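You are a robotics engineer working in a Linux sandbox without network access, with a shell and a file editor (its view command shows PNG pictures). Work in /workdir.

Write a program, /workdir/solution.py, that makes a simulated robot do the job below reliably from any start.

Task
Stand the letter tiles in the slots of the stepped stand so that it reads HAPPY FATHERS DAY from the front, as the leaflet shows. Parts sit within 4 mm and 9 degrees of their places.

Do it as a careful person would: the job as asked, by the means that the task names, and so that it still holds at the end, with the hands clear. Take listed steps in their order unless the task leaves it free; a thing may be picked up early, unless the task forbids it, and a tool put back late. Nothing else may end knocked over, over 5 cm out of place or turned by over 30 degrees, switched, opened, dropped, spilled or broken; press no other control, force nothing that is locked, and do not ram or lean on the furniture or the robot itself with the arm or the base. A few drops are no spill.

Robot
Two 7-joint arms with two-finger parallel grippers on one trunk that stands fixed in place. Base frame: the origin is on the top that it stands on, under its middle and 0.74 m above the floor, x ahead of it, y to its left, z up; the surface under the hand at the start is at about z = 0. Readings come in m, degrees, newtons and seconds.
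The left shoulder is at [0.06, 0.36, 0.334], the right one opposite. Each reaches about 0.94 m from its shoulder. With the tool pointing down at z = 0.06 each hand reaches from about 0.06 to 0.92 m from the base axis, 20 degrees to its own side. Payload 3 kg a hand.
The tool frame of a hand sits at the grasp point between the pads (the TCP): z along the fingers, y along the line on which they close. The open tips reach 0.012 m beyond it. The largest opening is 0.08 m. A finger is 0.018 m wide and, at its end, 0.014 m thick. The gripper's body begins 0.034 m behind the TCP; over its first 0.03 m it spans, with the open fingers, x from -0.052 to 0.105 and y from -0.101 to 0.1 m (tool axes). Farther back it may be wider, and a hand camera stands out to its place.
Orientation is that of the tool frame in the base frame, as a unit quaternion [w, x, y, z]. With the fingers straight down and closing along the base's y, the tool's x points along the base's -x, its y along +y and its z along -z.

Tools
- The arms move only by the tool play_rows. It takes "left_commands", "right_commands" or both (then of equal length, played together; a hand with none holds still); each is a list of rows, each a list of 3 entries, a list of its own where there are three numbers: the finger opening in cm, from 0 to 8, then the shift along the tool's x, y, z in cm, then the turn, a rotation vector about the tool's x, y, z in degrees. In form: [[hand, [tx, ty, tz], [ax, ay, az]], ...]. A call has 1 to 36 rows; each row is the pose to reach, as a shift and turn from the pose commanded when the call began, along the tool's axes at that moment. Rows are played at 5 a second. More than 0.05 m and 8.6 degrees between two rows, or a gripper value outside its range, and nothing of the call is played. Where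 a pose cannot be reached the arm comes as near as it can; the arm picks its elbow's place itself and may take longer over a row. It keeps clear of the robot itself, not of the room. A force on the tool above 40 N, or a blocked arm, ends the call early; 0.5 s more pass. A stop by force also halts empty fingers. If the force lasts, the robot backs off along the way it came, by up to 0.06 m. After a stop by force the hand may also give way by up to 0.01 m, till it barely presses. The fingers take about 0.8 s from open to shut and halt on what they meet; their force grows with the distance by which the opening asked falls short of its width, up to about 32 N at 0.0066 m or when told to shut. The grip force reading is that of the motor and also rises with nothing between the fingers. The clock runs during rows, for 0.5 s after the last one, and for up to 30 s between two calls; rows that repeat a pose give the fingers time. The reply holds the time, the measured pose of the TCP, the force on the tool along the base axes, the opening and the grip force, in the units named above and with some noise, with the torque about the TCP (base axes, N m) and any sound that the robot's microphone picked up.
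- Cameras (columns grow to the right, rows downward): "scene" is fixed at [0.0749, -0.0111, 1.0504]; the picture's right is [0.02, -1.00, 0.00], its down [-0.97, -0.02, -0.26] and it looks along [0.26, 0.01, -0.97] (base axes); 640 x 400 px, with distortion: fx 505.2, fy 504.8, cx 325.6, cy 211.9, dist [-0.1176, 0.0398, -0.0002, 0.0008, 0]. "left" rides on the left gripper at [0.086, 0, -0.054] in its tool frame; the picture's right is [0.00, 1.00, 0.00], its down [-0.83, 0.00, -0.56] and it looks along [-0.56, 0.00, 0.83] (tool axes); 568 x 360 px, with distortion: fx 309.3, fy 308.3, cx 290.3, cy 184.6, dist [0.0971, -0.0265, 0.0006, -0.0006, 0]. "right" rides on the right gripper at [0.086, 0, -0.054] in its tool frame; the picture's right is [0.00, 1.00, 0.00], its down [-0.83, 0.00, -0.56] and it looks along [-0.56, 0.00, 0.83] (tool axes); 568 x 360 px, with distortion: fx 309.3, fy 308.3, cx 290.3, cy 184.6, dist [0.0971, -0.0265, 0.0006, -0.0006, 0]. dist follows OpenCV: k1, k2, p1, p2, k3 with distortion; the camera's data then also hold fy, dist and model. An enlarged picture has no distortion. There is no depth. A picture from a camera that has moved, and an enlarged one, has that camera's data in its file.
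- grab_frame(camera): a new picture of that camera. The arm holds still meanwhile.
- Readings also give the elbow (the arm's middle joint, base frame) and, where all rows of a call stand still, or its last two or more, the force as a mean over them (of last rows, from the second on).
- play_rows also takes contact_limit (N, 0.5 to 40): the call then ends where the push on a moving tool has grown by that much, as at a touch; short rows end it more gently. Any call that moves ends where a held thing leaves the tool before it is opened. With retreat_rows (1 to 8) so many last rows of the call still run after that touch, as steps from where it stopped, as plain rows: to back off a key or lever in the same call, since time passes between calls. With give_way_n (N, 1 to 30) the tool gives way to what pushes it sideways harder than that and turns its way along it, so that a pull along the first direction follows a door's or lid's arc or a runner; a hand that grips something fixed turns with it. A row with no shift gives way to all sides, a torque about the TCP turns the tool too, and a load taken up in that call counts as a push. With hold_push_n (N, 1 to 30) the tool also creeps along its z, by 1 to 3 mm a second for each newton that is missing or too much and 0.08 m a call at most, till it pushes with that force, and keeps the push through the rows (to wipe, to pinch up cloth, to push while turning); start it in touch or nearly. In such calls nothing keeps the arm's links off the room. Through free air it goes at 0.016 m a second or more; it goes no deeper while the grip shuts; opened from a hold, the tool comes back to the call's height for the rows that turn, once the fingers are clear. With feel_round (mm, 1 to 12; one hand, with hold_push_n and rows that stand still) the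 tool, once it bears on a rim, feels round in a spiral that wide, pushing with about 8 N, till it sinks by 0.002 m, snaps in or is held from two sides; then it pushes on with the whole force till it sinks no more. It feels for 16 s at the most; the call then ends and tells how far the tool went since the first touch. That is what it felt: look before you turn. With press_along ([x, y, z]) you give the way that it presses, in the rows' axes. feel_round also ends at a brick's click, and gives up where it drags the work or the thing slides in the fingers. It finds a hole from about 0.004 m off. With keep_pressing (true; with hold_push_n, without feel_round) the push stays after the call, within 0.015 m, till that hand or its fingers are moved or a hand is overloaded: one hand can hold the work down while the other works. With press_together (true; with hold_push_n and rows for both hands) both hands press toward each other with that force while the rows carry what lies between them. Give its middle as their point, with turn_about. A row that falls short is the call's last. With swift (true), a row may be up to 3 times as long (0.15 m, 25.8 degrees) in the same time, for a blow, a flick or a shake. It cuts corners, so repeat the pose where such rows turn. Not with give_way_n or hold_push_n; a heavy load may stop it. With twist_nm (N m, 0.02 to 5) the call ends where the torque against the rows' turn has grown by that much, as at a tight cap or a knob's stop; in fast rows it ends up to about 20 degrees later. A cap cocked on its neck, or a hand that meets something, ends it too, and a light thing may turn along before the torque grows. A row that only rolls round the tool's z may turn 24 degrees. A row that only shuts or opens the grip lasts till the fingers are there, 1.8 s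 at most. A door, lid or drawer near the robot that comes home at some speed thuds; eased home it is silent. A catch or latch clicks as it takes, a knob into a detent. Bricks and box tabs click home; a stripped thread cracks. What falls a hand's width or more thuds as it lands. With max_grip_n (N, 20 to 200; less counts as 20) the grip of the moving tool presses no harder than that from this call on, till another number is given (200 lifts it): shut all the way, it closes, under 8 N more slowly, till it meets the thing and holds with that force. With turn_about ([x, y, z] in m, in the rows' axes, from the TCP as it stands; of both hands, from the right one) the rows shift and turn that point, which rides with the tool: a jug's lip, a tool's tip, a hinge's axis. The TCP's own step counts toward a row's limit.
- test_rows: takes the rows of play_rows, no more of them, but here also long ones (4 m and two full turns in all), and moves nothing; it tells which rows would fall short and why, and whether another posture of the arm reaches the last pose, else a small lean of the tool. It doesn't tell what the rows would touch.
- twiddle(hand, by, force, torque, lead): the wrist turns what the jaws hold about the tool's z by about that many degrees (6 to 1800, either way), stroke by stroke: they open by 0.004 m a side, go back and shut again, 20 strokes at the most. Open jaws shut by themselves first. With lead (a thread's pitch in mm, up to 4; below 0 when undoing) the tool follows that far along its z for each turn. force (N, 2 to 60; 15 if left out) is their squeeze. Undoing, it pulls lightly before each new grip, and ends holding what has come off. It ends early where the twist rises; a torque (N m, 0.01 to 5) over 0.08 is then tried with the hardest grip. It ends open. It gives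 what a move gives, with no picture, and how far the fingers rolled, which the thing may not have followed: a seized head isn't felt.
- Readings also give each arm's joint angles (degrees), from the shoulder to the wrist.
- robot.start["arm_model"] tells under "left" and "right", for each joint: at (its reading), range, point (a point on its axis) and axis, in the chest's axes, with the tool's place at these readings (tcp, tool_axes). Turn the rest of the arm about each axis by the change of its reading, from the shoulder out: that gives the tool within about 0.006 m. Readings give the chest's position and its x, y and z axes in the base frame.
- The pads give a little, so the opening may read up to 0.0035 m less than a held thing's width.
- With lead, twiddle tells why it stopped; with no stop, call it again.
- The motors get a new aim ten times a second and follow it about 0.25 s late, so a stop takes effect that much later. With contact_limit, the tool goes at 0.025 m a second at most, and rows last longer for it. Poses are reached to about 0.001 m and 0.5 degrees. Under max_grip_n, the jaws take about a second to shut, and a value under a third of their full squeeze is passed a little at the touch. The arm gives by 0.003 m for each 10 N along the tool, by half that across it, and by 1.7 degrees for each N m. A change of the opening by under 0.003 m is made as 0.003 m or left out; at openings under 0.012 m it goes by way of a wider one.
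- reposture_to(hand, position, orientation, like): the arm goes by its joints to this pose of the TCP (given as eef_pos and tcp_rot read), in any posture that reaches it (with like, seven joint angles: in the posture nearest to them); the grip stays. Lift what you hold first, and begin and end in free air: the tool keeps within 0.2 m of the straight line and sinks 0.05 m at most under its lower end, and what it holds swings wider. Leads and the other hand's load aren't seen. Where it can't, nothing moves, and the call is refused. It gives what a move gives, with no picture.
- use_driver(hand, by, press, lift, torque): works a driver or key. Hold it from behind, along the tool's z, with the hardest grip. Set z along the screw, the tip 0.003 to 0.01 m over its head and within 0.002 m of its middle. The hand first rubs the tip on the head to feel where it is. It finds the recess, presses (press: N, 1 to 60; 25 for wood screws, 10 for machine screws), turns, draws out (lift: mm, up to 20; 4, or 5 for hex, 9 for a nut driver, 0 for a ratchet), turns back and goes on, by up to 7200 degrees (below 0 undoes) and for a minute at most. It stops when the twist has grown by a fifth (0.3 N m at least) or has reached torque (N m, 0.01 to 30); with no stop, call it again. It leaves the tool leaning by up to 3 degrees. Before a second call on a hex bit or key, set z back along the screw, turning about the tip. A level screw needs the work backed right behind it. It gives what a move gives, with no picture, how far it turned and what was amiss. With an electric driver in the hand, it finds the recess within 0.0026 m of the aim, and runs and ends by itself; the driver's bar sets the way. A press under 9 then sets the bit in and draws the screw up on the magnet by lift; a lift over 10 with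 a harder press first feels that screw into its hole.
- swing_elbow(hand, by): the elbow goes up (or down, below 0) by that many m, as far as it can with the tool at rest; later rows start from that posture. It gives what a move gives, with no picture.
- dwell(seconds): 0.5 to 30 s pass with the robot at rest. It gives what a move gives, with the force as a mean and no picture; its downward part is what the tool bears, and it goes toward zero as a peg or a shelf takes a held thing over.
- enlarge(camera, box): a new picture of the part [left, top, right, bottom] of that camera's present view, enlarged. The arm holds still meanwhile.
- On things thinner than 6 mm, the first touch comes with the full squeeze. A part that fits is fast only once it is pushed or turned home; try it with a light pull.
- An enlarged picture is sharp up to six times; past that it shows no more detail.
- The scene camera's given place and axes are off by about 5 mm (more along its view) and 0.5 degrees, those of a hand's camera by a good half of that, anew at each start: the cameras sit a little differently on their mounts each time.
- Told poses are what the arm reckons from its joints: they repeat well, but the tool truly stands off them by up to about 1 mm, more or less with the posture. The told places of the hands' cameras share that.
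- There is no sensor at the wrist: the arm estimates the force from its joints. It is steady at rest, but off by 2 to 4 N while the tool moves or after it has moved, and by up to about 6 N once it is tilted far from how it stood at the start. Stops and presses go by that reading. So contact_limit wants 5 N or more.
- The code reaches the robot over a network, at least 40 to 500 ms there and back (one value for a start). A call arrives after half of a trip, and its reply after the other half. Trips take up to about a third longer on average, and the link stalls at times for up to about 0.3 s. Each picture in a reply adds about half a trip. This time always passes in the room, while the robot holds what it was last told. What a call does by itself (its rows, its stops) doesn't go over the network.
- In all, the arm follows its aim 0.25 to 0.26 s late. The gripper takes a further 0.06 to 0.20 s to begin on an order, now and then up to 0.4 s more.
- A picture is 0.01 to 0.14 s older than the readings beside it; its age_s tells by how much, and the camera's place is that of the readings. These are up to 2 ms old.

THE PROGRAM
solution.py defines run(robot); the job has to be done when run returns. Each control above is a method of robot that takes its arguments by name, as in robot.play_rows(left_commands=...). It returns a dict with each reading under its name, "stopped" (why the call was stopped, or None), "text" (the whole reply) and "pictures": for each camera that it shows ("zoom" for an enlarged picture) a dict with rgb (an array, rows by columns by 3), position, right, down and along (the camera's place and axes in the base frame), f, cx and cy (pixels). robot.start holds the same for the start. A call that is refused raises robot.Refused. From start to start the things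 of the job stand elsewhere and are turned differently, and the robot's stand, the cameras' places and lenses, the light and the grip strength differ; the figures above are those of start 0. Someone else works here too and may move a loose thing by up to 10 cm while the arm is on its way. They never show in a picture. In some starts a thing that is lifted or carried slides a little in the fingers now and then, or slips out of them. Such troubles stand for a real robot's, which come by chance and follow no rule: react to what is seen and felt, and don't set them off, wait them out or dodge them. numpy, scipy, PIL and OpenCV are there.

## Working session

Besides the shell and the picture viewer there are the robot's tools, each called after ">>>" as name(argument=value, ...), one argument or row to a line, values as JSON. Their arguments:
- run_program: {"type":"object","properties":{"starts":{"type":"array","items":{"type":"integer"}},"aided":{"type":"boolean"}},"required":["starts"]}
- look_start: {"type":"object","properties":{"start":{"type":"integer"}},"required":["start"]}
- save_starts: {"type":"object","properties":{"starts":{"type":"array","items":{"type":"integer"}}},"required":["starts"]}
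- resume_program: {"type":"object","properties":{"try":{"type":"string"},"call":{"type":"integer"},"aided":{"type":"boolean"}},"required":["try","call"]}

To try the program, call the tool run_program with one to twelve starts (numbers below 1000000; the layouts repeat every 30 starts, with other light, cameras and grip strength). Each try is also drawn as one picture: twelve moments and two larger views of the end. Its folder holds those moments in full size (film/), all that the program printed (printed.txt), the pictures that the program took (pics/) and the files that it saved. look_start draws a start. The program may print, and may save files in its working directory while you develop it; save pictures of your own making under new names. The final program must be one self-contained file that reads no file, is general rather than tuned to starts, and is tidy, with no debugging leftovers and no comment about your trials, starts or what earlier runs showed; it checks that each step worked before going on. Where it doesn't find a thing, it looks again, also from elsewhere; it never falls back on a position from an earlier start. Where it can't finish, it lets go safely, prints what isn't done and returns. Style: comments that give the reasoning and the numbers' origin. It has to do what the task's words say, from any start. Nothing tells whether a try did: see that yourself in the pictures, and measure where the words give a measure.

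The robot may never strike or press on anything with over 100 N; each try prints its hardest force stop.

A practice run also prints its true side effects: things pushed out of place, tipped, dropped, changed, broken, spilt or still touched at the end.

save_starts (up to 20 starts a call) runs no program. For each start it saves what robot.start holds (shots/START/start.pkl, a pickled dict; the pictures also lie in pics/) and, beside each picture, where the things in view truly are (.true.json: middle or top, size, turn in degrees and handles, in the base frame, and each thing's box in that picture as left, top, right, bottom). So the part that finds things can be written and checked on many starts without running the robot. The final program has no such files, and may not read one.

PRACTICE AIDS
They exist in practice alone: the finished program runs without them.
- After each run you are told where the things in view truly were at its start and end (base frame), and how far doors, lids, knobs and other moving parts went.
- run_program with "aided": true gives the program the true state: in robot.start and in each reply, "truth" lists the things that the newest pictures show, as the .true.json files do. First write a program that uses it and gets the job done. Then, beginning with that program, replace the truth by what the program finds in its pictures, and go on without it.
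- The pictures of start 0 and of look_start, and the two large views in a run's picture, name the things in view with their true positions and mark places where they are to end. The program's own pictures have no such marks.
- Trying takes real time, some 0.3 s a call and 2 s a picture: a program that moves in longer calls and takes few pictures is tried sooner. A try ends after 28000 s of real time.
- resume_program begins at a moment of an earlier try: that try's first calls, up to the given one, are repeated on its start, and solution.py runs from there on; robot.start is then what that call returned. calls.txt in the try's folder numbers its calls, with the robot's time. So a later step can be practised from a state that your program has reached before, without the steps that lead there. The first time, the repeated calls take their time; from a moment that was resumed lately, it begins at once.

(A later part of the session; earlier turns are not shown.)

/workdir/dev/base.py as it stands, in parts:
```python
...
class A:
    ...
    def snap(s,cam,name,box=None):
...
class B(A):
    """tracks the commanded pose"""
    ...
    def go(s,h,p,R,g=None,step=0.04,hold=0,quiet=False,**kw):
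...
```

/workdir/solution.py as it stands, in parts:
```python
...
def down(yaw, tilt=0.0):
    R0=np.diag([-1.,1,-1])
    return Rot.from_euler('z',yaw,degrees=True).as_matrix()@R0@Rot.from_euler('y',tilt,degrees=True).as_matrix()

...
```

View /workdir/pics/a.png

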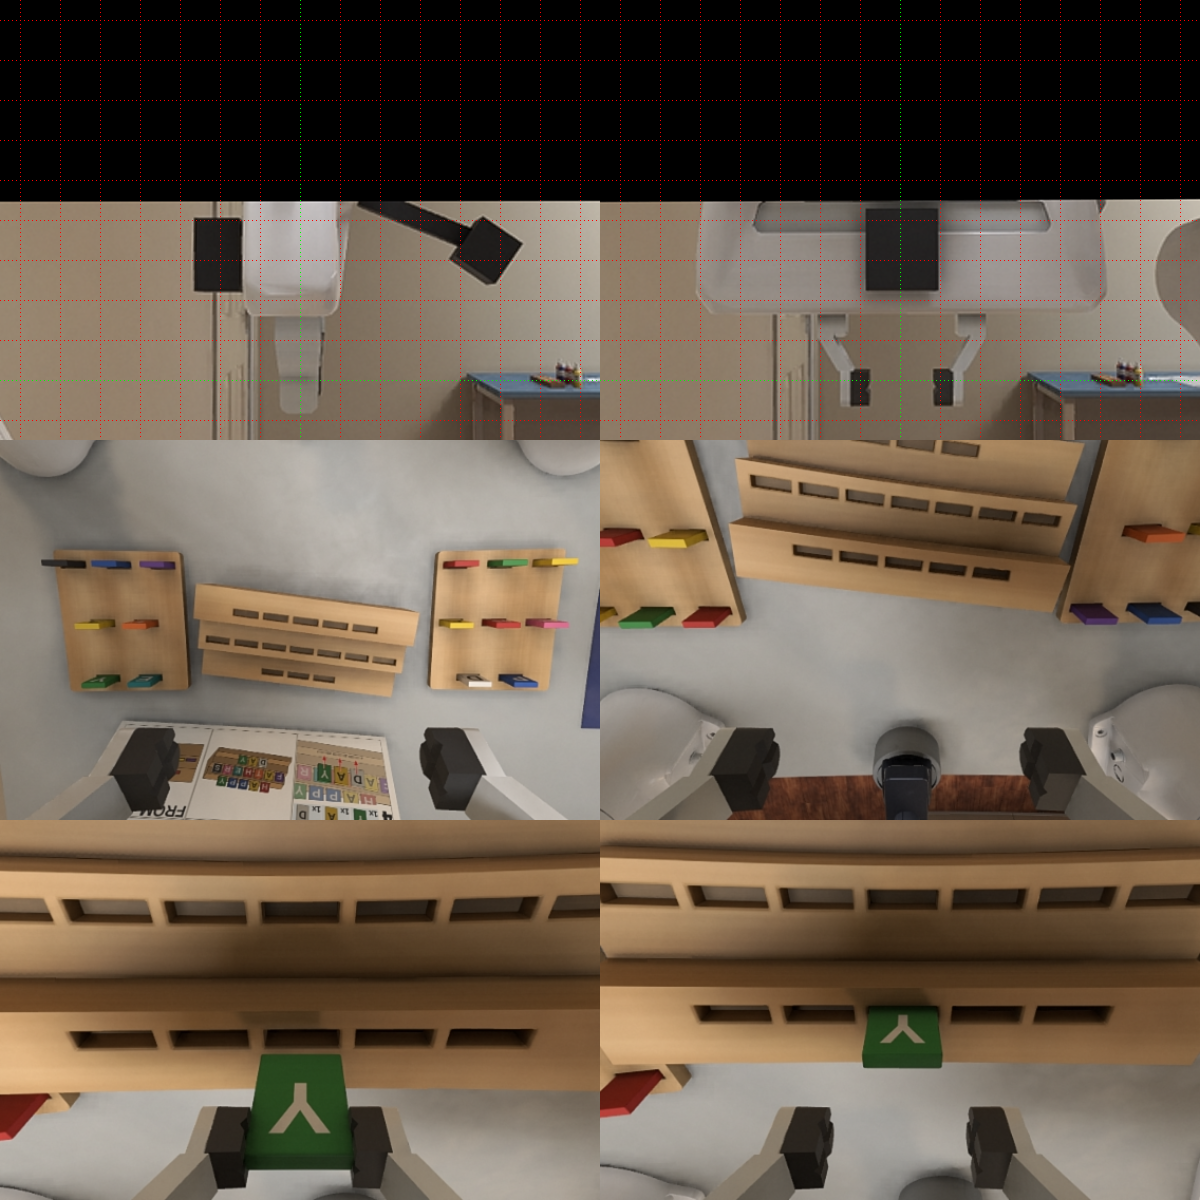

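```bash
cd /workdir
mkdir -p src; cat > src/10_head.py <<'E'
"""Stand the letter tiles in the stepped stand so that it reads HAPPY FATHERS DAY.

The hand cameras are first calibrated on the stand. Then, row by row in the leaflet's order, each
tile is found by its colour, checked by its letter, gripped, measured in the fingers together with
its slot, put in under a force limit and looked at again. A tile that no single grip can take to
its slot (it stands too near the robot, or it has slipped and fallen) is first set down on the
free table, and turned upright on the way if need be.

Lengths are in metres. The tile's and the stand's own axes are: x to the reader's right, y away
from the reader, z up. Sizes of things and of the hand were measured with the robot's cameras.
"""
import itertools

import cv2
import numpy as np
from scipy import ndimage
from scipy.spatial.transform import Rotation

# ---------------------------------------------------------------------------------- the things

TILE = np.array([0.016, 0.004, 0.022])          # half sizes
WORDS = ("HAPPY", "FATHERS", "DAY")             # top step first, as the leaflet orders them
STEP_TOP = (0.078, 0.050, 0.022)
STEP_Y = (0.046, 0.0, -0.046)                   # middles of the steps
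STEP = np.array([0.147, 0.023])                 # half length and half depth of a step
SLOT_Y = (0.038, -0.008, -0.054)
SLOT = np.array([0.01675, 0.00475])             # half sizes: 0.75 mm of play on each side
SLOT_PITCH = 0.040
SLOT_DEPTH = 0.011
CHAMFER = 0.0014                                # a slot looks dark from this far under the step
RACK = np.array([0.104, 0.081, 0.007])          # half sizes of the boards that the tiles come in

E
cat > src/20_geometry.py <<'E'
# ------------------------------------------------------------------------------------ geometry

UP = np.array([0.0, 0.0, 1.0])
CORNERS = np.array(list(itertools.product((-1.0, 1.0), repeat=3)))


def pose(rot=np.eye(3), at=(0, 0, 0)):
    """The 4 x 4 pose, or a stack of them, from rotations and places."""
    rot, at = np.asarray(rot, float), np.asarray(at, float)
    out = np.zeros(np.broadcast_shapes(rot.shape[:-2], at.shape[:-1]) + (4, 4))
    out[..., :3, :3], out[..., :3, 3], out[..., 3, 3] = rot, at, 1.0
    return out


def turn(axis, degrees):
    return Rotation.from_euler(axis, degrees, degrees=True).as_matrix()


def nudge(step):
    """The pose for a shift (first three numbers) and a rotation vector (last three)."""
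    return pose(Rotation.from_rotvec(step[..., 3:]).as_matrix(), step[..., :3])


def apply(frame, points):
    return points @ np.swapaxes(frame[..., :3, :3], -1, -2) + frame[..., None, :3, 3]


def inverse(frame):
    return np.linalg.inv(frame)


def raised(frame, height):
    return pose(at=np.multiply.outer(height, UP)) @ frame


def difference(a, b):
    """The distance and the angle (degrees) between two poses."""
    angle = Rotation.from_matrix(a[:3, :3].T @ b[:3, :3]).magnitude()
    return np.linalg.norm(a[:3, 3] - b[:3, 3]), np.degrees(angle)


def pointing_down(yaw, lean=0.0):
    """Tool axes with the fingers down. At yaw 0 the camera is on the robot's side and looks
    ahead; a positive lean lifts the camera's side."""
    return turn("z", yaw) @ np.diag([-1.0, 1.0, -1.0]) @ turn("y", lean)


class Boxes:
    """Oriented boxes: all that the program knows of solid things is kept in this form."""

    def __init__(self, frames=(), halves=()):
        self.frames = np.array(frames, float).reshape(-1, 4, 4)
        self.halves = np.array(halves, float).reshape(-1, 3)

    @classmethod
    def spanning(cls, *spans):
        """Boxes along the axes, each given as (x0, x1, y0, y1, z0, z1)."""
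        spans = np.array(spans, float).reshape(-1, 3, 2)
        return cls(pose(at=spans.mean(2)), abs(spans[..., 1] - spans[..., 0]) / 2)

    def __add__(self, other):
        return Boxes(np.concatenate([self.frames, other.frames]),
                     np.concatenate([self.halves, other.halves]))

    def moved(self, frame):
        return Boxes(frame @ self.frames, self.halves)

    def corners(self):
        return apply(self.frames, CORNERS * self.halves[:, None]).reshape(-1, 3)

    def distance(self, points):
        """From each point to the nearest box; below 0 inside."""
        best = np.full(points.shape[:-1], np.inf)
        for frame, half in zip(self.frames, self.halves):
            out = abs((points - frame[:3, 3]) @ frame[:3, :3]) - half
            best = np.minimum(best, np.linalg.norm(np.maximum(out, 0), axis=-1)
                              + np.minimum(out.max(-1), 0))
        return best

    def first_hit(self, eye, points):
        """The share of the way from the eye to each point at which a box is met (inf: none)."""
        best = np.full(points.shape[:-1], np.inf)
        for frame, half in zip(self.frames, self.halves):
            start, way = (eye - frame[:3, 3]) @ frame[:3, :3], (points - eye) @ frame[:3, :3]
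            way = np.where(abs(way) < 1e-9, 1e-9, way)
            a, b = (-half - start) / way, (half - start) / way
            enter, leave = np.minimum(a, b).max(-1), np.maximum(a, b).min(-1)
            best = np.where((enter < leave) & (enter > 0), np.minimum(best, enter), best)
        return best

    def gap(self, frames, others, enough=0.02):
        """The least gap to the other boxes, up to `enough`, with these boxes moved to each of
        the frames. The separating axis test gives it; it never overrates a gap."""
        mine = frames[:, None] @ self.frames
        best = np.full(len(frames), enough)
        for frame, half in zip(others.frames, others.halves):
            local = inverse(frame) @ mine
            reach = (abs(local[..., :3, :3]) @ self.halves[..., None])[..., 0]
            rough = (abs(local[..., :3, 3]) - reach - half).max(-1)
            which, box = np.nonzero(rough < best[:, None])
            if not len(which):
                continue
            rot, at = local[which, box, :3, :3], local[which, box, :3, 3]
            own = np.swapaxes(rot, 1, 2)
            crossed = np.cross(own[:, :, None], np.eye(3)).reshape(-1, 9, 3)
            axes = np.concatenate([own, crossed], 1)
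            size = np.linalg.norm(axes, axis=2)
            apart = (abs(axes @ at[..., None])[..., 0] - abs(axes) @ half
                     - (abs(axes @ rot) * self.halves[box, None]).sum(2))
            apart = np.where(size > 1e-3, apart / np.maximum(size, 1e-3), -1.0).max(1)
            np.minimum.at(best, which, np.maximum(apart, rough[which, box]))
        return best


STAND_BOXES = Boxes.spanning(*[(-STEP[0], STEP[0], y - STEP[1], y + STEP[1], 0, top)
                               for y, top in zip(STEP_Y, STEP_TOP)])
SLOTS = [(row, place) for row, word in enumerate(WORDS) for place in range(len(word))]


def mouth(slot):
    """The middle of a slot's opening, in the stand's axes."""
    row, place = slot
    return np.array([(place - (len(WORDS[row]) - 1) / 2) * SLOT_PITCH, SLOT_Y[row], STEP_TOP[row]])


def seat(slot):
    """The pose of a tile that is home in the slot, in the stand's axes."""
    return pose(at=mouth(slot) + UP * (TILE[2] - SLOT_DEPTH))


E
cat > dev/t_ik.py <<'E'
import sys; sys.path.insert(0,'.')
exec(open('../src/10_head.py').read()); exec(open('../src/20_geometry.py').read())
UPPER, FORE, OFFSET, BEHIND = 0.3266, 0.3928, 0.088, 0.207
def posture(side, tools):
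    sign = 1 if side=='left' else -1
    shoulder=np.array([0.06,0.36*sign,0.334])
    q7=np.arange(-225,135,3.0); c,s=np.cos(np.radians(q7)),np.sin(np.radians(q7))
    z=tools[:,None,:3,2]
    e=-c[:,None]*tools[:,None,:3,0]-sign*s[:,None]*tools[:,None,:3,1]
    w=tools[:,None,:3,3]-BEHIND*z-OFFSET*e-shoulder
    d=np.linalg.norm(w,axis=2); flat=np.hypot(w[...,0],w[...,1]); out=w*[1,1,0]/flat[...,None]
    slope=np.arctan2(w[...,2],flat)-np.arccos(np.clip((FORE**2+d*d-UPPER**2)/(2*FORE*d),-1,1))-np.radians(12.1)
    f=out*np.cos(slope)[...,None]+UP*np.sin(slope)[...,None]
    ax6=np.cross(e,z); skew=(f*ax6).sum(2)
    q5=np.degrees(np.arccos(np.clip((ax6*np.cross(UP,out)).sum(2),-1,1)))
    root=skew*np.roll(skew,-1,1)<=0
    k=np.where(root,q5,999).argmin(1); i=np.arange(len(k))
    q4=206.7-np.degrees(np.arccos(np.clip((UPPER**2+FORE**2-d[i,k]**2)/(2*UPPER*FORE),-1,1)))
    q6=np.degrees(np.arctan2((f*e).sum(2),(f*z).sum(2)))[i,k]
    return np.c_[q4,q5[i,k],q6,q7[k]]
for side,p,y,l,q in [('right',[0.3775,-0.005,0.407],0,30,[107.2, 18.9, 97.2, 38.0]),('right',[0.3438,0.0142,0.2079],-45,10,[142.0, 17.1, 40.7, 82.8]),('right',[0.378,-0.0068,0.1429],173,0,[142.3, -4.6, 31.0, -122.0]),('right',[0.42,-0.301,0.053],0,0,[160.8,-3.8,8.3,12.1]),('left',[0.42,0.1,0.2],-90,-20,[152.4, 35.3, 28.6, -86.3]),('right',[0.3423,-0.2773,0.2111],-45,25,[162.0, 23.3, 61.2, 36.3])]:
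    print(posture(side,pose(pointing_down(y,l),p)[None]).round(0),q)
E
cd dev; python3 t_ik.py
```

```text
[[107.  19.  97.  36.]] [107.2, 18.9, 97.2, 38.0]
[[142.  18.  40.  81.]] [142.0, 17.1, 40.7, 82.8]
[[ 142.    1.   31. -126.]] [142.3, -4.6, 31.0, -122.0]
[[161.   0.   8.   9.]] [160.8, -3.8, 8.3, 12.1]
[[152.  36.  29. -87.]] [152.4, 35.3, 28.6, -86.3]
[[162.  23.  61.  36.]] [162.0, 23.3, 61.2, 36.3]
```

```bash
cd /workdir; cat dev/base.py > solution.py; cat >> solution.py <<'E'

def run(robot):
    import json
    a=B(robot)
    tr=robot.start['truth']
    st=[t for t in tr if 'stand' in t['name']][0]; c=np.array(st['centre'])
    tiles=np.array([t['centre'] for t in tr if 'tile' in t['name']])
    seen={}
    def note():
        for t in a.rep.get('truth',[]):
            if t['name']=='leaflet': seen[tuple(t['centre'])]=t
    def view(h,name,target,yaw,tilt,dist):
        R=down(yaw,tilt); al=R@np.array([-0.562,0,0.827])
        a.go(h,np.array(target)-al*dist-R@np.array([0.086,0,-0.054]),R,quiet=True); a.snap(h,name); note()
    park={'left':[0.28,0.74,0.40],'right':[0.28,-0.74,0.40]}
    for h in park:
        a.go(h,a.cmd[h][0]*[1,1,0]+[0,0,0.40],down(0),quiet=True); a.go(h,park[h],down(0),quiet=True)
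    a.snap('scene','scene'); note()
    for h,sg in (('right',1),('left',-1)):
        view(h,h+'_top',[0.38,0,0],0,25,0.56)
        if h=='right': view(h,h+'_leaf',[0.56,c[1],0.08],0,5,0.45)
        view(h,h+'_c0',c,-sg*45,15,0.30)
        view(h,h+'_c1',c,sg*45,0,0.28)
        view(h,h+'_c2',c,sg*135,20,0.28)
        m=tiles[(tiles[:,1]-tiles[:,1].mean())*sg>0].mean(0)
        view(h,h+'_r0',m,sg*45,5,0.32)
        view(h,h+'_r1',m,0,22,0.30)
        a.go(h,[0.42,-sg*0.2,0.40],down(0),quiet=True); a.go(h,park[h],down(0),quiet=True)
    json.dump(dict(start=tr,leaflet=list(seen.values())),open('truth.json','w'))
E
```

```text
(no output)
```

>>> run_program(
  starts=[12,20,24,36,53,67],
  aided=true,
)

```text
start 12: the program ran to its end; ended at 66 s after 35 calls; force stops 0; side effects: none; picture: runs/010_start12/film.png
truly, at the start (base frame, m): letter stand middle [0.367, 0.083, 0.039], turned -177.0 degrees; letter tile middle [0.25, 0.218, 0.027], turned -90.0 degrees; letter tile middle [0.335, -0.301, 0.027], turned -90.0 degrees; letter tile middle [0.42, 0.311, 0.027], turned -90.0 degrees; letter tile middle [0.25, -0.27, 0.027], turned -90.0 degrees; letter tile middle [0.25, 0.28, 0.027], turned -90.0 degrees; letter tile middle [0.25, -0.208, 0.027], turned -90.0 degrees; letter tile middle [0.335, 0.218, 0.027], turned -90.0 degrees; letter tile middle [0.335, -0.239, 0.027], turned -90.0 degrees; letter tile middle [0.335, 0.28, 0.027], turned -90.0 degrees; letter tile middle [0.42, -0.239, 0.027], turned -90.0 degrees; letter tile middle [0.335, 0.342, 0.027], turned -90.0 degrees; letter tile middle [0.25, -0.332, 0.027], turned -90.0 degrees; letter tile middle [0.42, 0.249, 0.027], turned -90.0 degrees; letter tile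 middle [0.25, 0.342, 0.027], turned -90.0 degrees; letter tile middle [0.42, -0.301, 0.027], turned -90.0 degrees
truly, at the end (base frame, m): letter stand middle [0.367, 0.083, 0.039], turned -177.0 degrees; letter tile middle [0.25, 0.218, 0.027], turned -90.0 degrees; letter tile middle [0.335, -0.301, 0.027], turned -90.0 degrees; letter tile middle [0.42, 0.311, 0.027], turned -90.0 degrees; letter tile middle [0.25, -0.27, 0.027], turned -90.0 degrees; letter tile middle [0.25, 0.28, 0.027], turned -90.0 degrees; letter tile middle [0.25, -0.208, 0.027], turned -90.0 degrees; letter tile middle [0.335, 0.218, 0.027], turned -90.0 degrees; letter tile middle [0.335, -0.239, 0.027], turned -90.0 degrees; letter tile middle [0.335, 0.28, 0.027], turned -90.0 degrees; letter tile middle [0.42, -0.239, 0.027], turned -90.0 degrees; letter tile middle [0.335, 0.342, 0.027], turned -90.0 degrees; letter tile middle [0.25, -0.332, 0.027], turned -90.0 degrees; letter tile middle [0.42, 0.249, 0.027], turned -90.0 degrees; letter tile middle [0.25, 0.342, 0.027], turned -90.0 degrees; letter tile middle [0.42, -0.301, 0.027], turned -90.0 degrees

start 20: the program ran to its end; ended at 66 s after 35 calls; force stops 0; side effects: none; picture: runs/010_start20/film.png
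truly, at the start (base frame, m): letter stand middle [0.278, 0.043, 0.039], turned -8.0 degrees; letter tile middle [0.25, 0.218, 0.027], turned -90.0 degrees; letter tile middle [0.335, -0.301, 0.027], turned -90.0 degrees; letter tile middle [0.42, 0.311, 0.027], turned -90.0 degrees; letter tile middle [0.25, -0.27, 0.027], turned -90.0 degrees; letter tile middle [0.25, 0.28, 0.027], turned -90.0 degrees; letter tile middle [0.25, -0.208, 0.027], turned -90.0 degrees; letter tile middle [0.335, 0.218, 0.027], turned -90.0 degrees; letter tile middle [0.335, -0.239, 0.027], turned -90.0 degrees; letter tile middle [0.335, 0.28, 0.027], turned -90.0 degrees; letter tile middle [0.42, -0.239, 0.027], turned -90.0 degrees; letter tile middle [0.335, 0.342, 0.027], turned -90.0 degrees; letter tile middle [0.25, -0.332, 0.027], turned -90.0 degrees; letter tile middle [0.42, 0.249, 0.027], turned -90.0 degrees; letter tile middle [0.25, 0.342, 0.027], turned -90.0 degrees; letter tile middle [0.42, -0.301, 0.027], turned -90.0 degrees
truly, at the end (base frame, m): letter stand middle [0.278, 0.043, 0.039], turned -8.0 degrees; letter tile middle [0.335, -0.301, 0.027], turned -90.0 degrees; letter tile middle [0.25, -0.27, 0.027], turned -90.0 degrees; letter tile middle [0.25, -0.208, 0.027], turned -90.0 degrees; letter tile middle [0.335, -0.239, 0.027], turned -90.0 degrees; letter tile middle [0.42, -0.239, 0.027], turned -90.0 degrees; letter tile middle [0.25, -0.332, 0.027], turned -90.0 degrees; letter tile middle [0.42, -0.301, 0.027], turned -90.0 degrees

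start 24: the program ran to its end; ended at 65 s after 35 calls; force stops 0; side effects: none; picture: runs/010_start24/film.png
truly, at the start (base frame, m): letter stand middle [0.378, 0.043, 0.039], turned -88.0 degrees; letter tile middle [0.25, 0.268, 0.027], turned -90.0 degrees; letter tile middle [0.335, -0.251, 0.027], turned -90.0 degrees; letter tile middle [0.42, 0.361, 0.027], turned -90.0 degrees; letter tile middle [0.25, -0.22, 0.027], turned -90.0 degrees; letter tile middle [0.25, 0.33, 0.027], turned -90.0 degrees; letter tile middle [0.25, -0.158, 0.027], turned -90.0 degrees; letter tile middle [0.335, 0.268, 0.027], turned -90.0 degrees; letter tile middle [0.335, -0.189, 0.027], turned -90.0 degrees; letter tile middle [0.335, 0.33, 0.027], turned -90.0 degrees; letter tile middle [0.42, -0.189, 0.027], turned -90.0 degrees; letter tile middle [0.335, 0.392, 0.027], turned -90.0 degrees; letter tile middle [0.25, -0.282, 0.027], turned -90.0 degrees; letter tile middle [0.42, 0.299, 0.027], turned -90.0 degrees; letter tile middle [0.25, 0.392, 0.027], turned -90.0 degrees; letter tile middle [0.42, -0.251, 0.027], turned -90.0 degrees
truly, at the end (base frame, m): letter stand middle [0.378, 0.043, 0.039], turned -88.0 degrees; letter tile middle [0.25, 0.268, 0.027], turned -90.0 degrees; letter tile middle [0.335, -0.251, 0.027], turned -90.0 degrees; letter tile middle [0.42, 0.361, 0.027], turned -90.0 degrees; letter tile middle [0.25, -0.22, 0.027], turned -90.0 degrees; letter tile middle [0.25, 0.33, 0.027], turned -90.0 degrees; letter tile middle [0.25, -0.158, 0.027], turned -90.0 degrees; letter tile middle [0.335, 0.268, 0.027], turned -90.0 degrees; letter tile middle [0.335, -0.189, 0.027], turned -90.0 degrees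; letter tile middle [0.335, 0.33, 0.027], turned -90.0 degrees; letter tile middle [0.42, -0.189, 0.027], turned -90.0 degrees; letter tile middle [0.335, 0.392, 0.027], turned -90.0 degrees; letter tile middle [0.25, -0.282, 0.027], turned -90.0 degrees; letter tile middle [0.42, 0.299, 0.027], turned -90.0 degrees; letter tile middle [0.25, 0.392, 0.027], turned -90.0 degrees; letter tile middle [0.42, -0.251, 0.027], turned -90.0 degrees

start 36: the program ran to its end; ended at 64 s after 35 calls; force stops 0; side effects: none; picture: runs/010_start36/film.png
truly, at the start (base frame, m): letter stand middle [0.305, -0.089, 0.039], turned -77.0 degrees; letter tile middle [0.25, 0.118, 0.027], turned -90.0 degrees; letter tile middle [0.335, -0.401, 0.027], turned -90.0 degrees; letter tile middle [0.42, 0.211, 0.027], turned -90.0 degrees; letter tile middle [0.25, -0.37, 0.027], turned -90.0 degrees; letter tile middle [0.25, 0.18, 0.027], turned -90.0 degrees; letter tile middle [0.25, -0.308, 0.027], turned -90.0 degrees; letter tile middle [0.335, 0.118, 0.027], turned -90.0 degrees; letter tile middle [0.335, -0.339, 0.027], turned -90.0 degrees; letter tile middle [0.335, 0.18, 0.027], turned -90.0 degrees; letter tile middle [0.42, -0.339, 0.027], turned -90.0 degrees; letter tile middle [0.335, 0.242, 0.027], turned -90.0 degrees; letter tile middle [0.25, -0.432, 0.027], turned -90.0 degrees; letter tile middle [0.42, 0.149, 0.027], turned -90.0 degrees; letter tile middle [0.25, 0.242, 0.027], turned -90.0 degrees; letter tile middle [0.42, -0.401, 0.027], turned -90.0 degrees
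truly, at the end (base frame, m): letter stand middle [0.305, -0.089, 0.039], turned -77.0 degrees; letter tile middle [0.25, 0.118, 0.027], turned -90.0 degrees; letter tile middle [0.335, -0.401, 0.027], turned -90.0 degrees; letter tile middle [0.42, 0.211, 0.027], turned -90.0 degrees; letter tile middle [0.25, -0.37, 0.027], turned -90.0 degrees; letter tile middle [0.25, 0.18, 0.027], turned -90.0 degrees; letter tile middle [0.25, -0.308, 0.027], turned -90.0 degrees; letter tile middle [0.335, 0.118, 0.027], turned -90.0 degrees; letter tile middle [0.335, -0.339, 0.027], turned -90.0 degrees; letter tile middle [0.335, 0.18, 0.027], turned -90.0 degrees; letter tile middle [0.42, -0.339, 0.027], turned -90.0 degrees; letter tile middle [0.335, 0.242, 0.027], turned -90.0 degrees; letter tile middle [0.25, -0.432, 0.027], turned -90.0 degrees; letter tile middle [0.42, 0.149, 0.027], turned -90.0 degrees; letter tile middle [0.25, 0.242, 0.027], turned -90.0 degrees; letter tile middle [0.42, -0.401, 0.027], turned -90.0 degrees

start 53: the program ran to its end; ended at 61 s after 35 calls; force stops 0; side effects: none; picture: runs/010_start53/film.png
truly, at the start (base frame, m): letter stand middle [0.241, 0.05, 0.039], turned -104.0 degrees; letter tile middle [0.2, 0.268, 0.027], turned -90.0 degrees; letter tile middle [0.285, -0.251, 0.027], turned -90.0 degrees; letter tile middle [0.37, 0.361, 0.027], turned -90.0 degrees; letter tile middle [0.2, -0.22, 0.027], turned -90.0 degrees; letter tile middle [0.2, 0.33, 0.027], turned -90.0 degrees; letter tile middle [0.2, -0.158, 0.027], turned -90.0 degrees; letter tile middle [0.285, 0.268, 0.027], turned -90.0 degrees; letter tile middle [0.285, -0.189, 0.027], turned -90.0 degrees; letter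 tile middle [0.285, 0.33, 0.027], turned -90.0 degrees; letter tile middle [0.37, -0.189, 0.027], turned -90.0 degrees; letter tile middle [0.285, 0.392, 0.027], turned -90.0 degrees; letter tile middle [0.2, -0.282, 0.027], turned -90.0 degrees; letter tile middle [0.37, 0.299, 0.027], turned -90.0 degrees; letter tile middle [0.2, 0.392, 0.027], turned -90.0 degrees; letter tile middle [0.37, -0.251, 0.027], turned -90.0 degrees
truly, at the end (base frame, m): letter stand middle [0.241, 0.05, 0.039], turned -104.0 degrees; letter tile middle [0.2, 0.268, 0.027], turned -90.0 degrees; letter tile middle [0.285, -0.251, 0.027], turned -90.0 degrees; letter tile middle [0.37, 0.361, 0.027], turned -90.0 degrees; letter tile middle [0.2, -0.22, 0.027], turned -90.0 degrees; letter tile middle [0.2, 0.33, 0.027], turned -90.0 degrees; letter tile middle [0.2, -0.158, 0.027], turned -90.0 degrees; letter tile middle [0.285, 0.268, 0.027], turned -90.0 degrees; letter tile middle [0.285, -0.189, 0.027], turned -90.0 degrees; letter tile middle [0.285, 0.33, 0.027], turned -90.0 degrees; letter tile middle [0.37, -0.189, 0.027], turned -90.0 degrees; letter tile middle [0.285, 0.392, 0.027], turned -90.0 degrees; letter tile middle [0.2, -0.282, 0.027], turned -90.0 degrees; letter tile middle [0.37, 0.299, 0.027], turned -90.0 degrees; letter tile middle [0.37, -0.251, 0.027], turned -90.0 degrees; picture board middle [0.295, 0.795, 0.004], turned -90.0 degrees

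start 67: the program ran to its end; ended at 72 s after 35 calls; force stops 0; side effects: none; picture: runs/010_start67/film.png
truly, at the start (base frame, m): letter stand middle [0.273, -0.03, 0.039], turned -161.0 degrees; letter tile middle [0.25, 0.218, 0.027], turned -90.0 degrees; letter tile middle [0.335, -0.301, 0.027], turned -90.0 degrees; letter tile middle [0.42, 0.311, 0.027], turned -90.0 degrees; letter tile middle [0.25, -0.27, 0.027], turned -90.0 degrees; letter tile middle [0.25, 0.28, 0.027], turned -90.0 degrees; letter tile middle [0.25, -0.208, 0.027], turned -90.0 degrees; letter tile middle [0.335, 0.218, 0.027], turned -90.0 degrees; letter tile middle [0.335, -0.239, 0.027], turned -90.0 degrees; letter tile middle [0.335, 0.28, 0.027], turned -90.0 degrees; letter tile middle [0.42, -0.239, 0.027], turned -90.0 degrees; letter tile middle [0.335, 0.342, 0.027], turned -90.0 degrees; letter tile middle [0.25, -0.332, 0.027], turned -90.0 degrees; letter tile middle [0.42, 0.249, 0.027], turned -90.0 degrees; letter tile middle [0.25, 0.342, 0.027], turned -90.0 degrees; letter tile middle [0.42, -0.301, 0.027], turned -90.0 degrees
truly, at the end (base frame, m): letter stand middle [0.273, -0.03, 0.039], turned -161.0 degrees; letter tile middle [0.25, 0.218, 0.027], turned -90.0 degrees; letter tile middle [0.335, -0.301, 0.027], turned -90.0 degrees; letter tile middle [0.42, 0.311, 0.027], turned -90.0 degrees; letter tile middle [0.25, -0.27, 0.027], turned -90.0 degrees; letter tile middle [0.25, 0.28, 0.027], turned -90.0 degrees; letter tile middle [0.25, -0.208, 0.027], turned -90.0 degrees; letter tile middle [0.335, 0.218, 0.027], turned -90.0 degrees; letter tile middle [0.335, -0.239, 0.027], turned -90.0 degrees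; letter tile middle [0.335, 0.28, 0.027], turned -90.0 degrees; letter tile middle [0.42, -0.239, 0.027], turned -90.0 degrees; letter tile middle [0.335, 0.342, 0.027], turned -90.0 degrees; letter tile middle [0.25, -0.332, 0.027], turned -90.0 degrees; letter tile middle [0.42, 0.249, 0.027], turned -90.0 degrees; letter tile middle [0.25, 0.342, 0.027], turned -90.0 degrees; letter tile middle [0.42, -0.301, 0.027], turned -90.0 degrees
```

```bash
cd /workdir && ls && cat src/10_head.py src/20_geometry.py
```

```text
dev
pics
runs
shots
solution.py
src
start0
tab.py
"""Stand the letter tiles in the stepped stand so that it reads HAPPY FATHERS DAY.

The hand cameras are first calibrated on the stand. Then, row by row in the leaflet's order, each
tile is found by its colour, checked by its letter, gripped, measured in the fingers together with
its slot, put in under a force limit and looked at again. A tile that no single grip can take to
its slot (it stands too near the robot, or it has slipped and fallen) is first set down on the
free table, and turned upright on the way if need be.

Lengths are in metres. The tile's and the stand's own axes are: x to the reader's right, y away
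from the reader, z up. Sizes of things and of the hand were measured with the robot's cameras.
"""
import itertools

import cv2
import numpy as np
from scipy import ndimage
from scipy.spatial.transform import Rotation

# ---------------------------------------------------------------------------------- the things

TILE = np.array([0.016, 0.004, 0.022])          # half sizes
WORDS = ("HAPPY", "FATHERS", "DAY")             # top step first, as the leaflet orders them
STEP_TOP = (0.078, 0.050, 0.022)
STEP_Y = (0.046, 0.0, -0.046)                   # middles of the steps
STEP = np.array([0.147, 0.023])                 # half length and half depth of a step
SLOT_Y = (0.038, -0.008, -0.054)
SLOT = np.array([0.01675, 0.00475])             # half sizes: 0.75 mm of play on each side
SLOT_PITCH = 0.040
SLOT_DEPTH = 0.011
CHAMFER = 0.0014                                # a slot looks dark from this far under the step
RACK = np.array([0.104, 0.081, 0.007])          # half sizes of the boards that the tiles come in

# ------------------------------------------------------------------------------------ geometry

UP = np.array([0.0, 0.0, 1.0])
CORNERS = np.array(list(itertools.product((-1.0, 1.0), repeat=3)))


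def pose(rot=np.eye(3), at=(0, 0, 0)):
    """The 4 x 4 pose, or a stack of them, from rotations and places."""
    rot, at = np.asarray(rot, float), np.asarray(at, float)
    out = np.zeros(np.broadcast_shapes(rot.shape[:-2], at.shape[:-1]) + (4, 4))
    out[..., :3, :3], out[..., :3, 3], out[..., 3, 3] = rot, at, 1.0
    return out


def turn(axis, degrees):
    return Rotation.from_euler(axis, degrees, degrees=True).as_matrix()


def nudge(step):
    """The pose for a shift (first three numbers) and a rotation vector (last three)."""
    return pose(Rotation.from_rotvec(step[..., 3:]).as_matrix(), step[..., :3])


def apply(frame, points):
    return points @ np.swapaxes(frame[..., :3, :3], -1, -2) + frame[..., None, :3, 3]


def inverse(frame):
    return np.linalg.inv(frame)


def raised(frame, height):
    return pose(at=np.multiply.outer(height, UP)) @ frame


def difference(a, b):
    """The distance and the angle (degrees) between two poses."""
    angle = Rotation.from_matrix(a[:3, :3].T @ b[:3, :3]).magnitude()
    return np.linalg.norm(a[:3, 3] - b[:3, 3]), np.degrees(angle)


def pointing_down(yaw, lean=0.0):
    """Tool axes with the fingers down. At yaw 0 the camera is on the robot's side and looks
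    ahead; a positive lean lifts the camera's side."""
    return turn("z", yaw) @ np.diag([-1.0, 1.0, -1.0]) @ turn("y", lean)


class Boxes:
    """Oriented boxes: all that the program knows of solid things is kept in this form."""

    def __init__(self, frames=(), halves=()):
        self.frames = np.array(frames, float).reshape(-1, 4, 4)
        self.halves = np.array(halves, float).reshape(-1, 3)

    @classmethod
    def spanning(cls, *spans):
        """Boxes along the axes, each given as (x0, x1, y0, y1, z0, z1)."""
        spans = np.array(spans, float).reshape(-1, 3, 2)
        return cls(pose(at=spans.mean(2)), abs(spans[..., 1] - spans[..., 0]) / 2)

    def __add__(self, other):
        return Boxes(np.concatenate([self.frames, other.frames]),
                     np.concatenate([self.halves, other.halves]))

    def moved(self, frame):
        return Boxes(frame @ self.frames, self.halves)

    def corners(self):
        return apply(self.frames, CORNERS * self.halves[:, None]).reshape(-1, 3)

    def distance(self, points):
        """From each point to the nearest box; below 0 inside."""
        best = np.full(points.shape[:-1], np.inf)
        for frame, half in zip(self.frames, self.halves):
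            out = abs((points - frame[:3, 3]) @ frame[:3, :3]) - half
            best = np.minimum(best, np.linalg.norm(np.maximum(out, 0), axis=-1)
                              + np.minimum(out.max(-1), 0))
        return best

    def first_hit(self, eye, points):
        """The share of the way from the eye to each point at which a box is met (inf: none)."""
        best = np.full(points.shape[:-1], np.inf)
        for frame, half in zip(self.frames, self.halves):
            start, way = (eye - frame[:3, 3]) @ frame[:3, :3], (points - eye) @ frame[:3, :3]
            way = np.where(abs(way) < 1e-9, 1e-9, way)
            a, b = (-half - start) / way, (half - start) / way
            enter, leave = np.minimum(a, b).max(-1), np.maximum(a, b).min(-1)
            best = np.where((enter < leave) & (enter > 0), np.minimum(best, enter), best)
        return best

    def gap(self, frames, others, enough=0.02):
        """The least gap to the other boxes, up to `enough`, with these boxes moved to each of
        the frames. The separating axis test gives it; it never overrates a gap."""
        mine = frames[:, None] @ self.frames
        best = np.full(len(frames), enough)
        for frame, half in zip(others.frames, others.halves):
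            local = inverse(frame) @ mine
            reach = (abs(local[..., :3, :3]) @ self.halves[..., None])[..., 0]
            rough = (abs(local[..., :3, 3]) - reach - half).max(-1)
            which, box = np.nonzero(rough < best[:, None])
            if not len(which):
                continue
            rot, at = local[which, box, :3, :3], local[which, box, :3, 3]
            own = np.swapaxes(rot, 1, 2)
            crossed = np.cross(own[:, :, None], np.eye(3)).reshape(-1, 9, 3)
            axes = np.concatenate([own, crossed], 1)
            size = np.linalg.norm(axes, axis=2)
            apart = (abs(axes @ at[..., None])[..., 0] - abs(axes) @ half
                     - (abs(axes @ rot) * self.halves[box, None]).sum(2))
            apart = np.where(size > 1e-3, apart / np.maximum(size, 1e-3), -1.0).max(1)
            np.minimum.at(best, which, np.maximum(apart, rough[which, box]))
        return best


STAND_BOXES = Boxes.spanning(*[(-STEP[0], STEP[0], y - STEP[1], y + STEP[1], 0, top)
                               for y, top in zip(STEP_Y, STEP_TOP)])
SLOTS = [(row, place) for row, word in enumerate(WORDS) for place in range(len(word))]


def mouth(slot):
    """The middle of a slot's opening, in the stand's axes."""
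    row, place = slot
    return np.array([(place - (len(WORDS[row]) - 1) / 2) * SLOT_PITCH, SLOT_Y[row], STEP_TOP[row]])


def seat(slot):
    """The pose of a tile that is home in the slot, in the stand's axes."""
    return pose(at=mouth(slot) + UP * (TILE[2] - SLOT_DEPTH))
```

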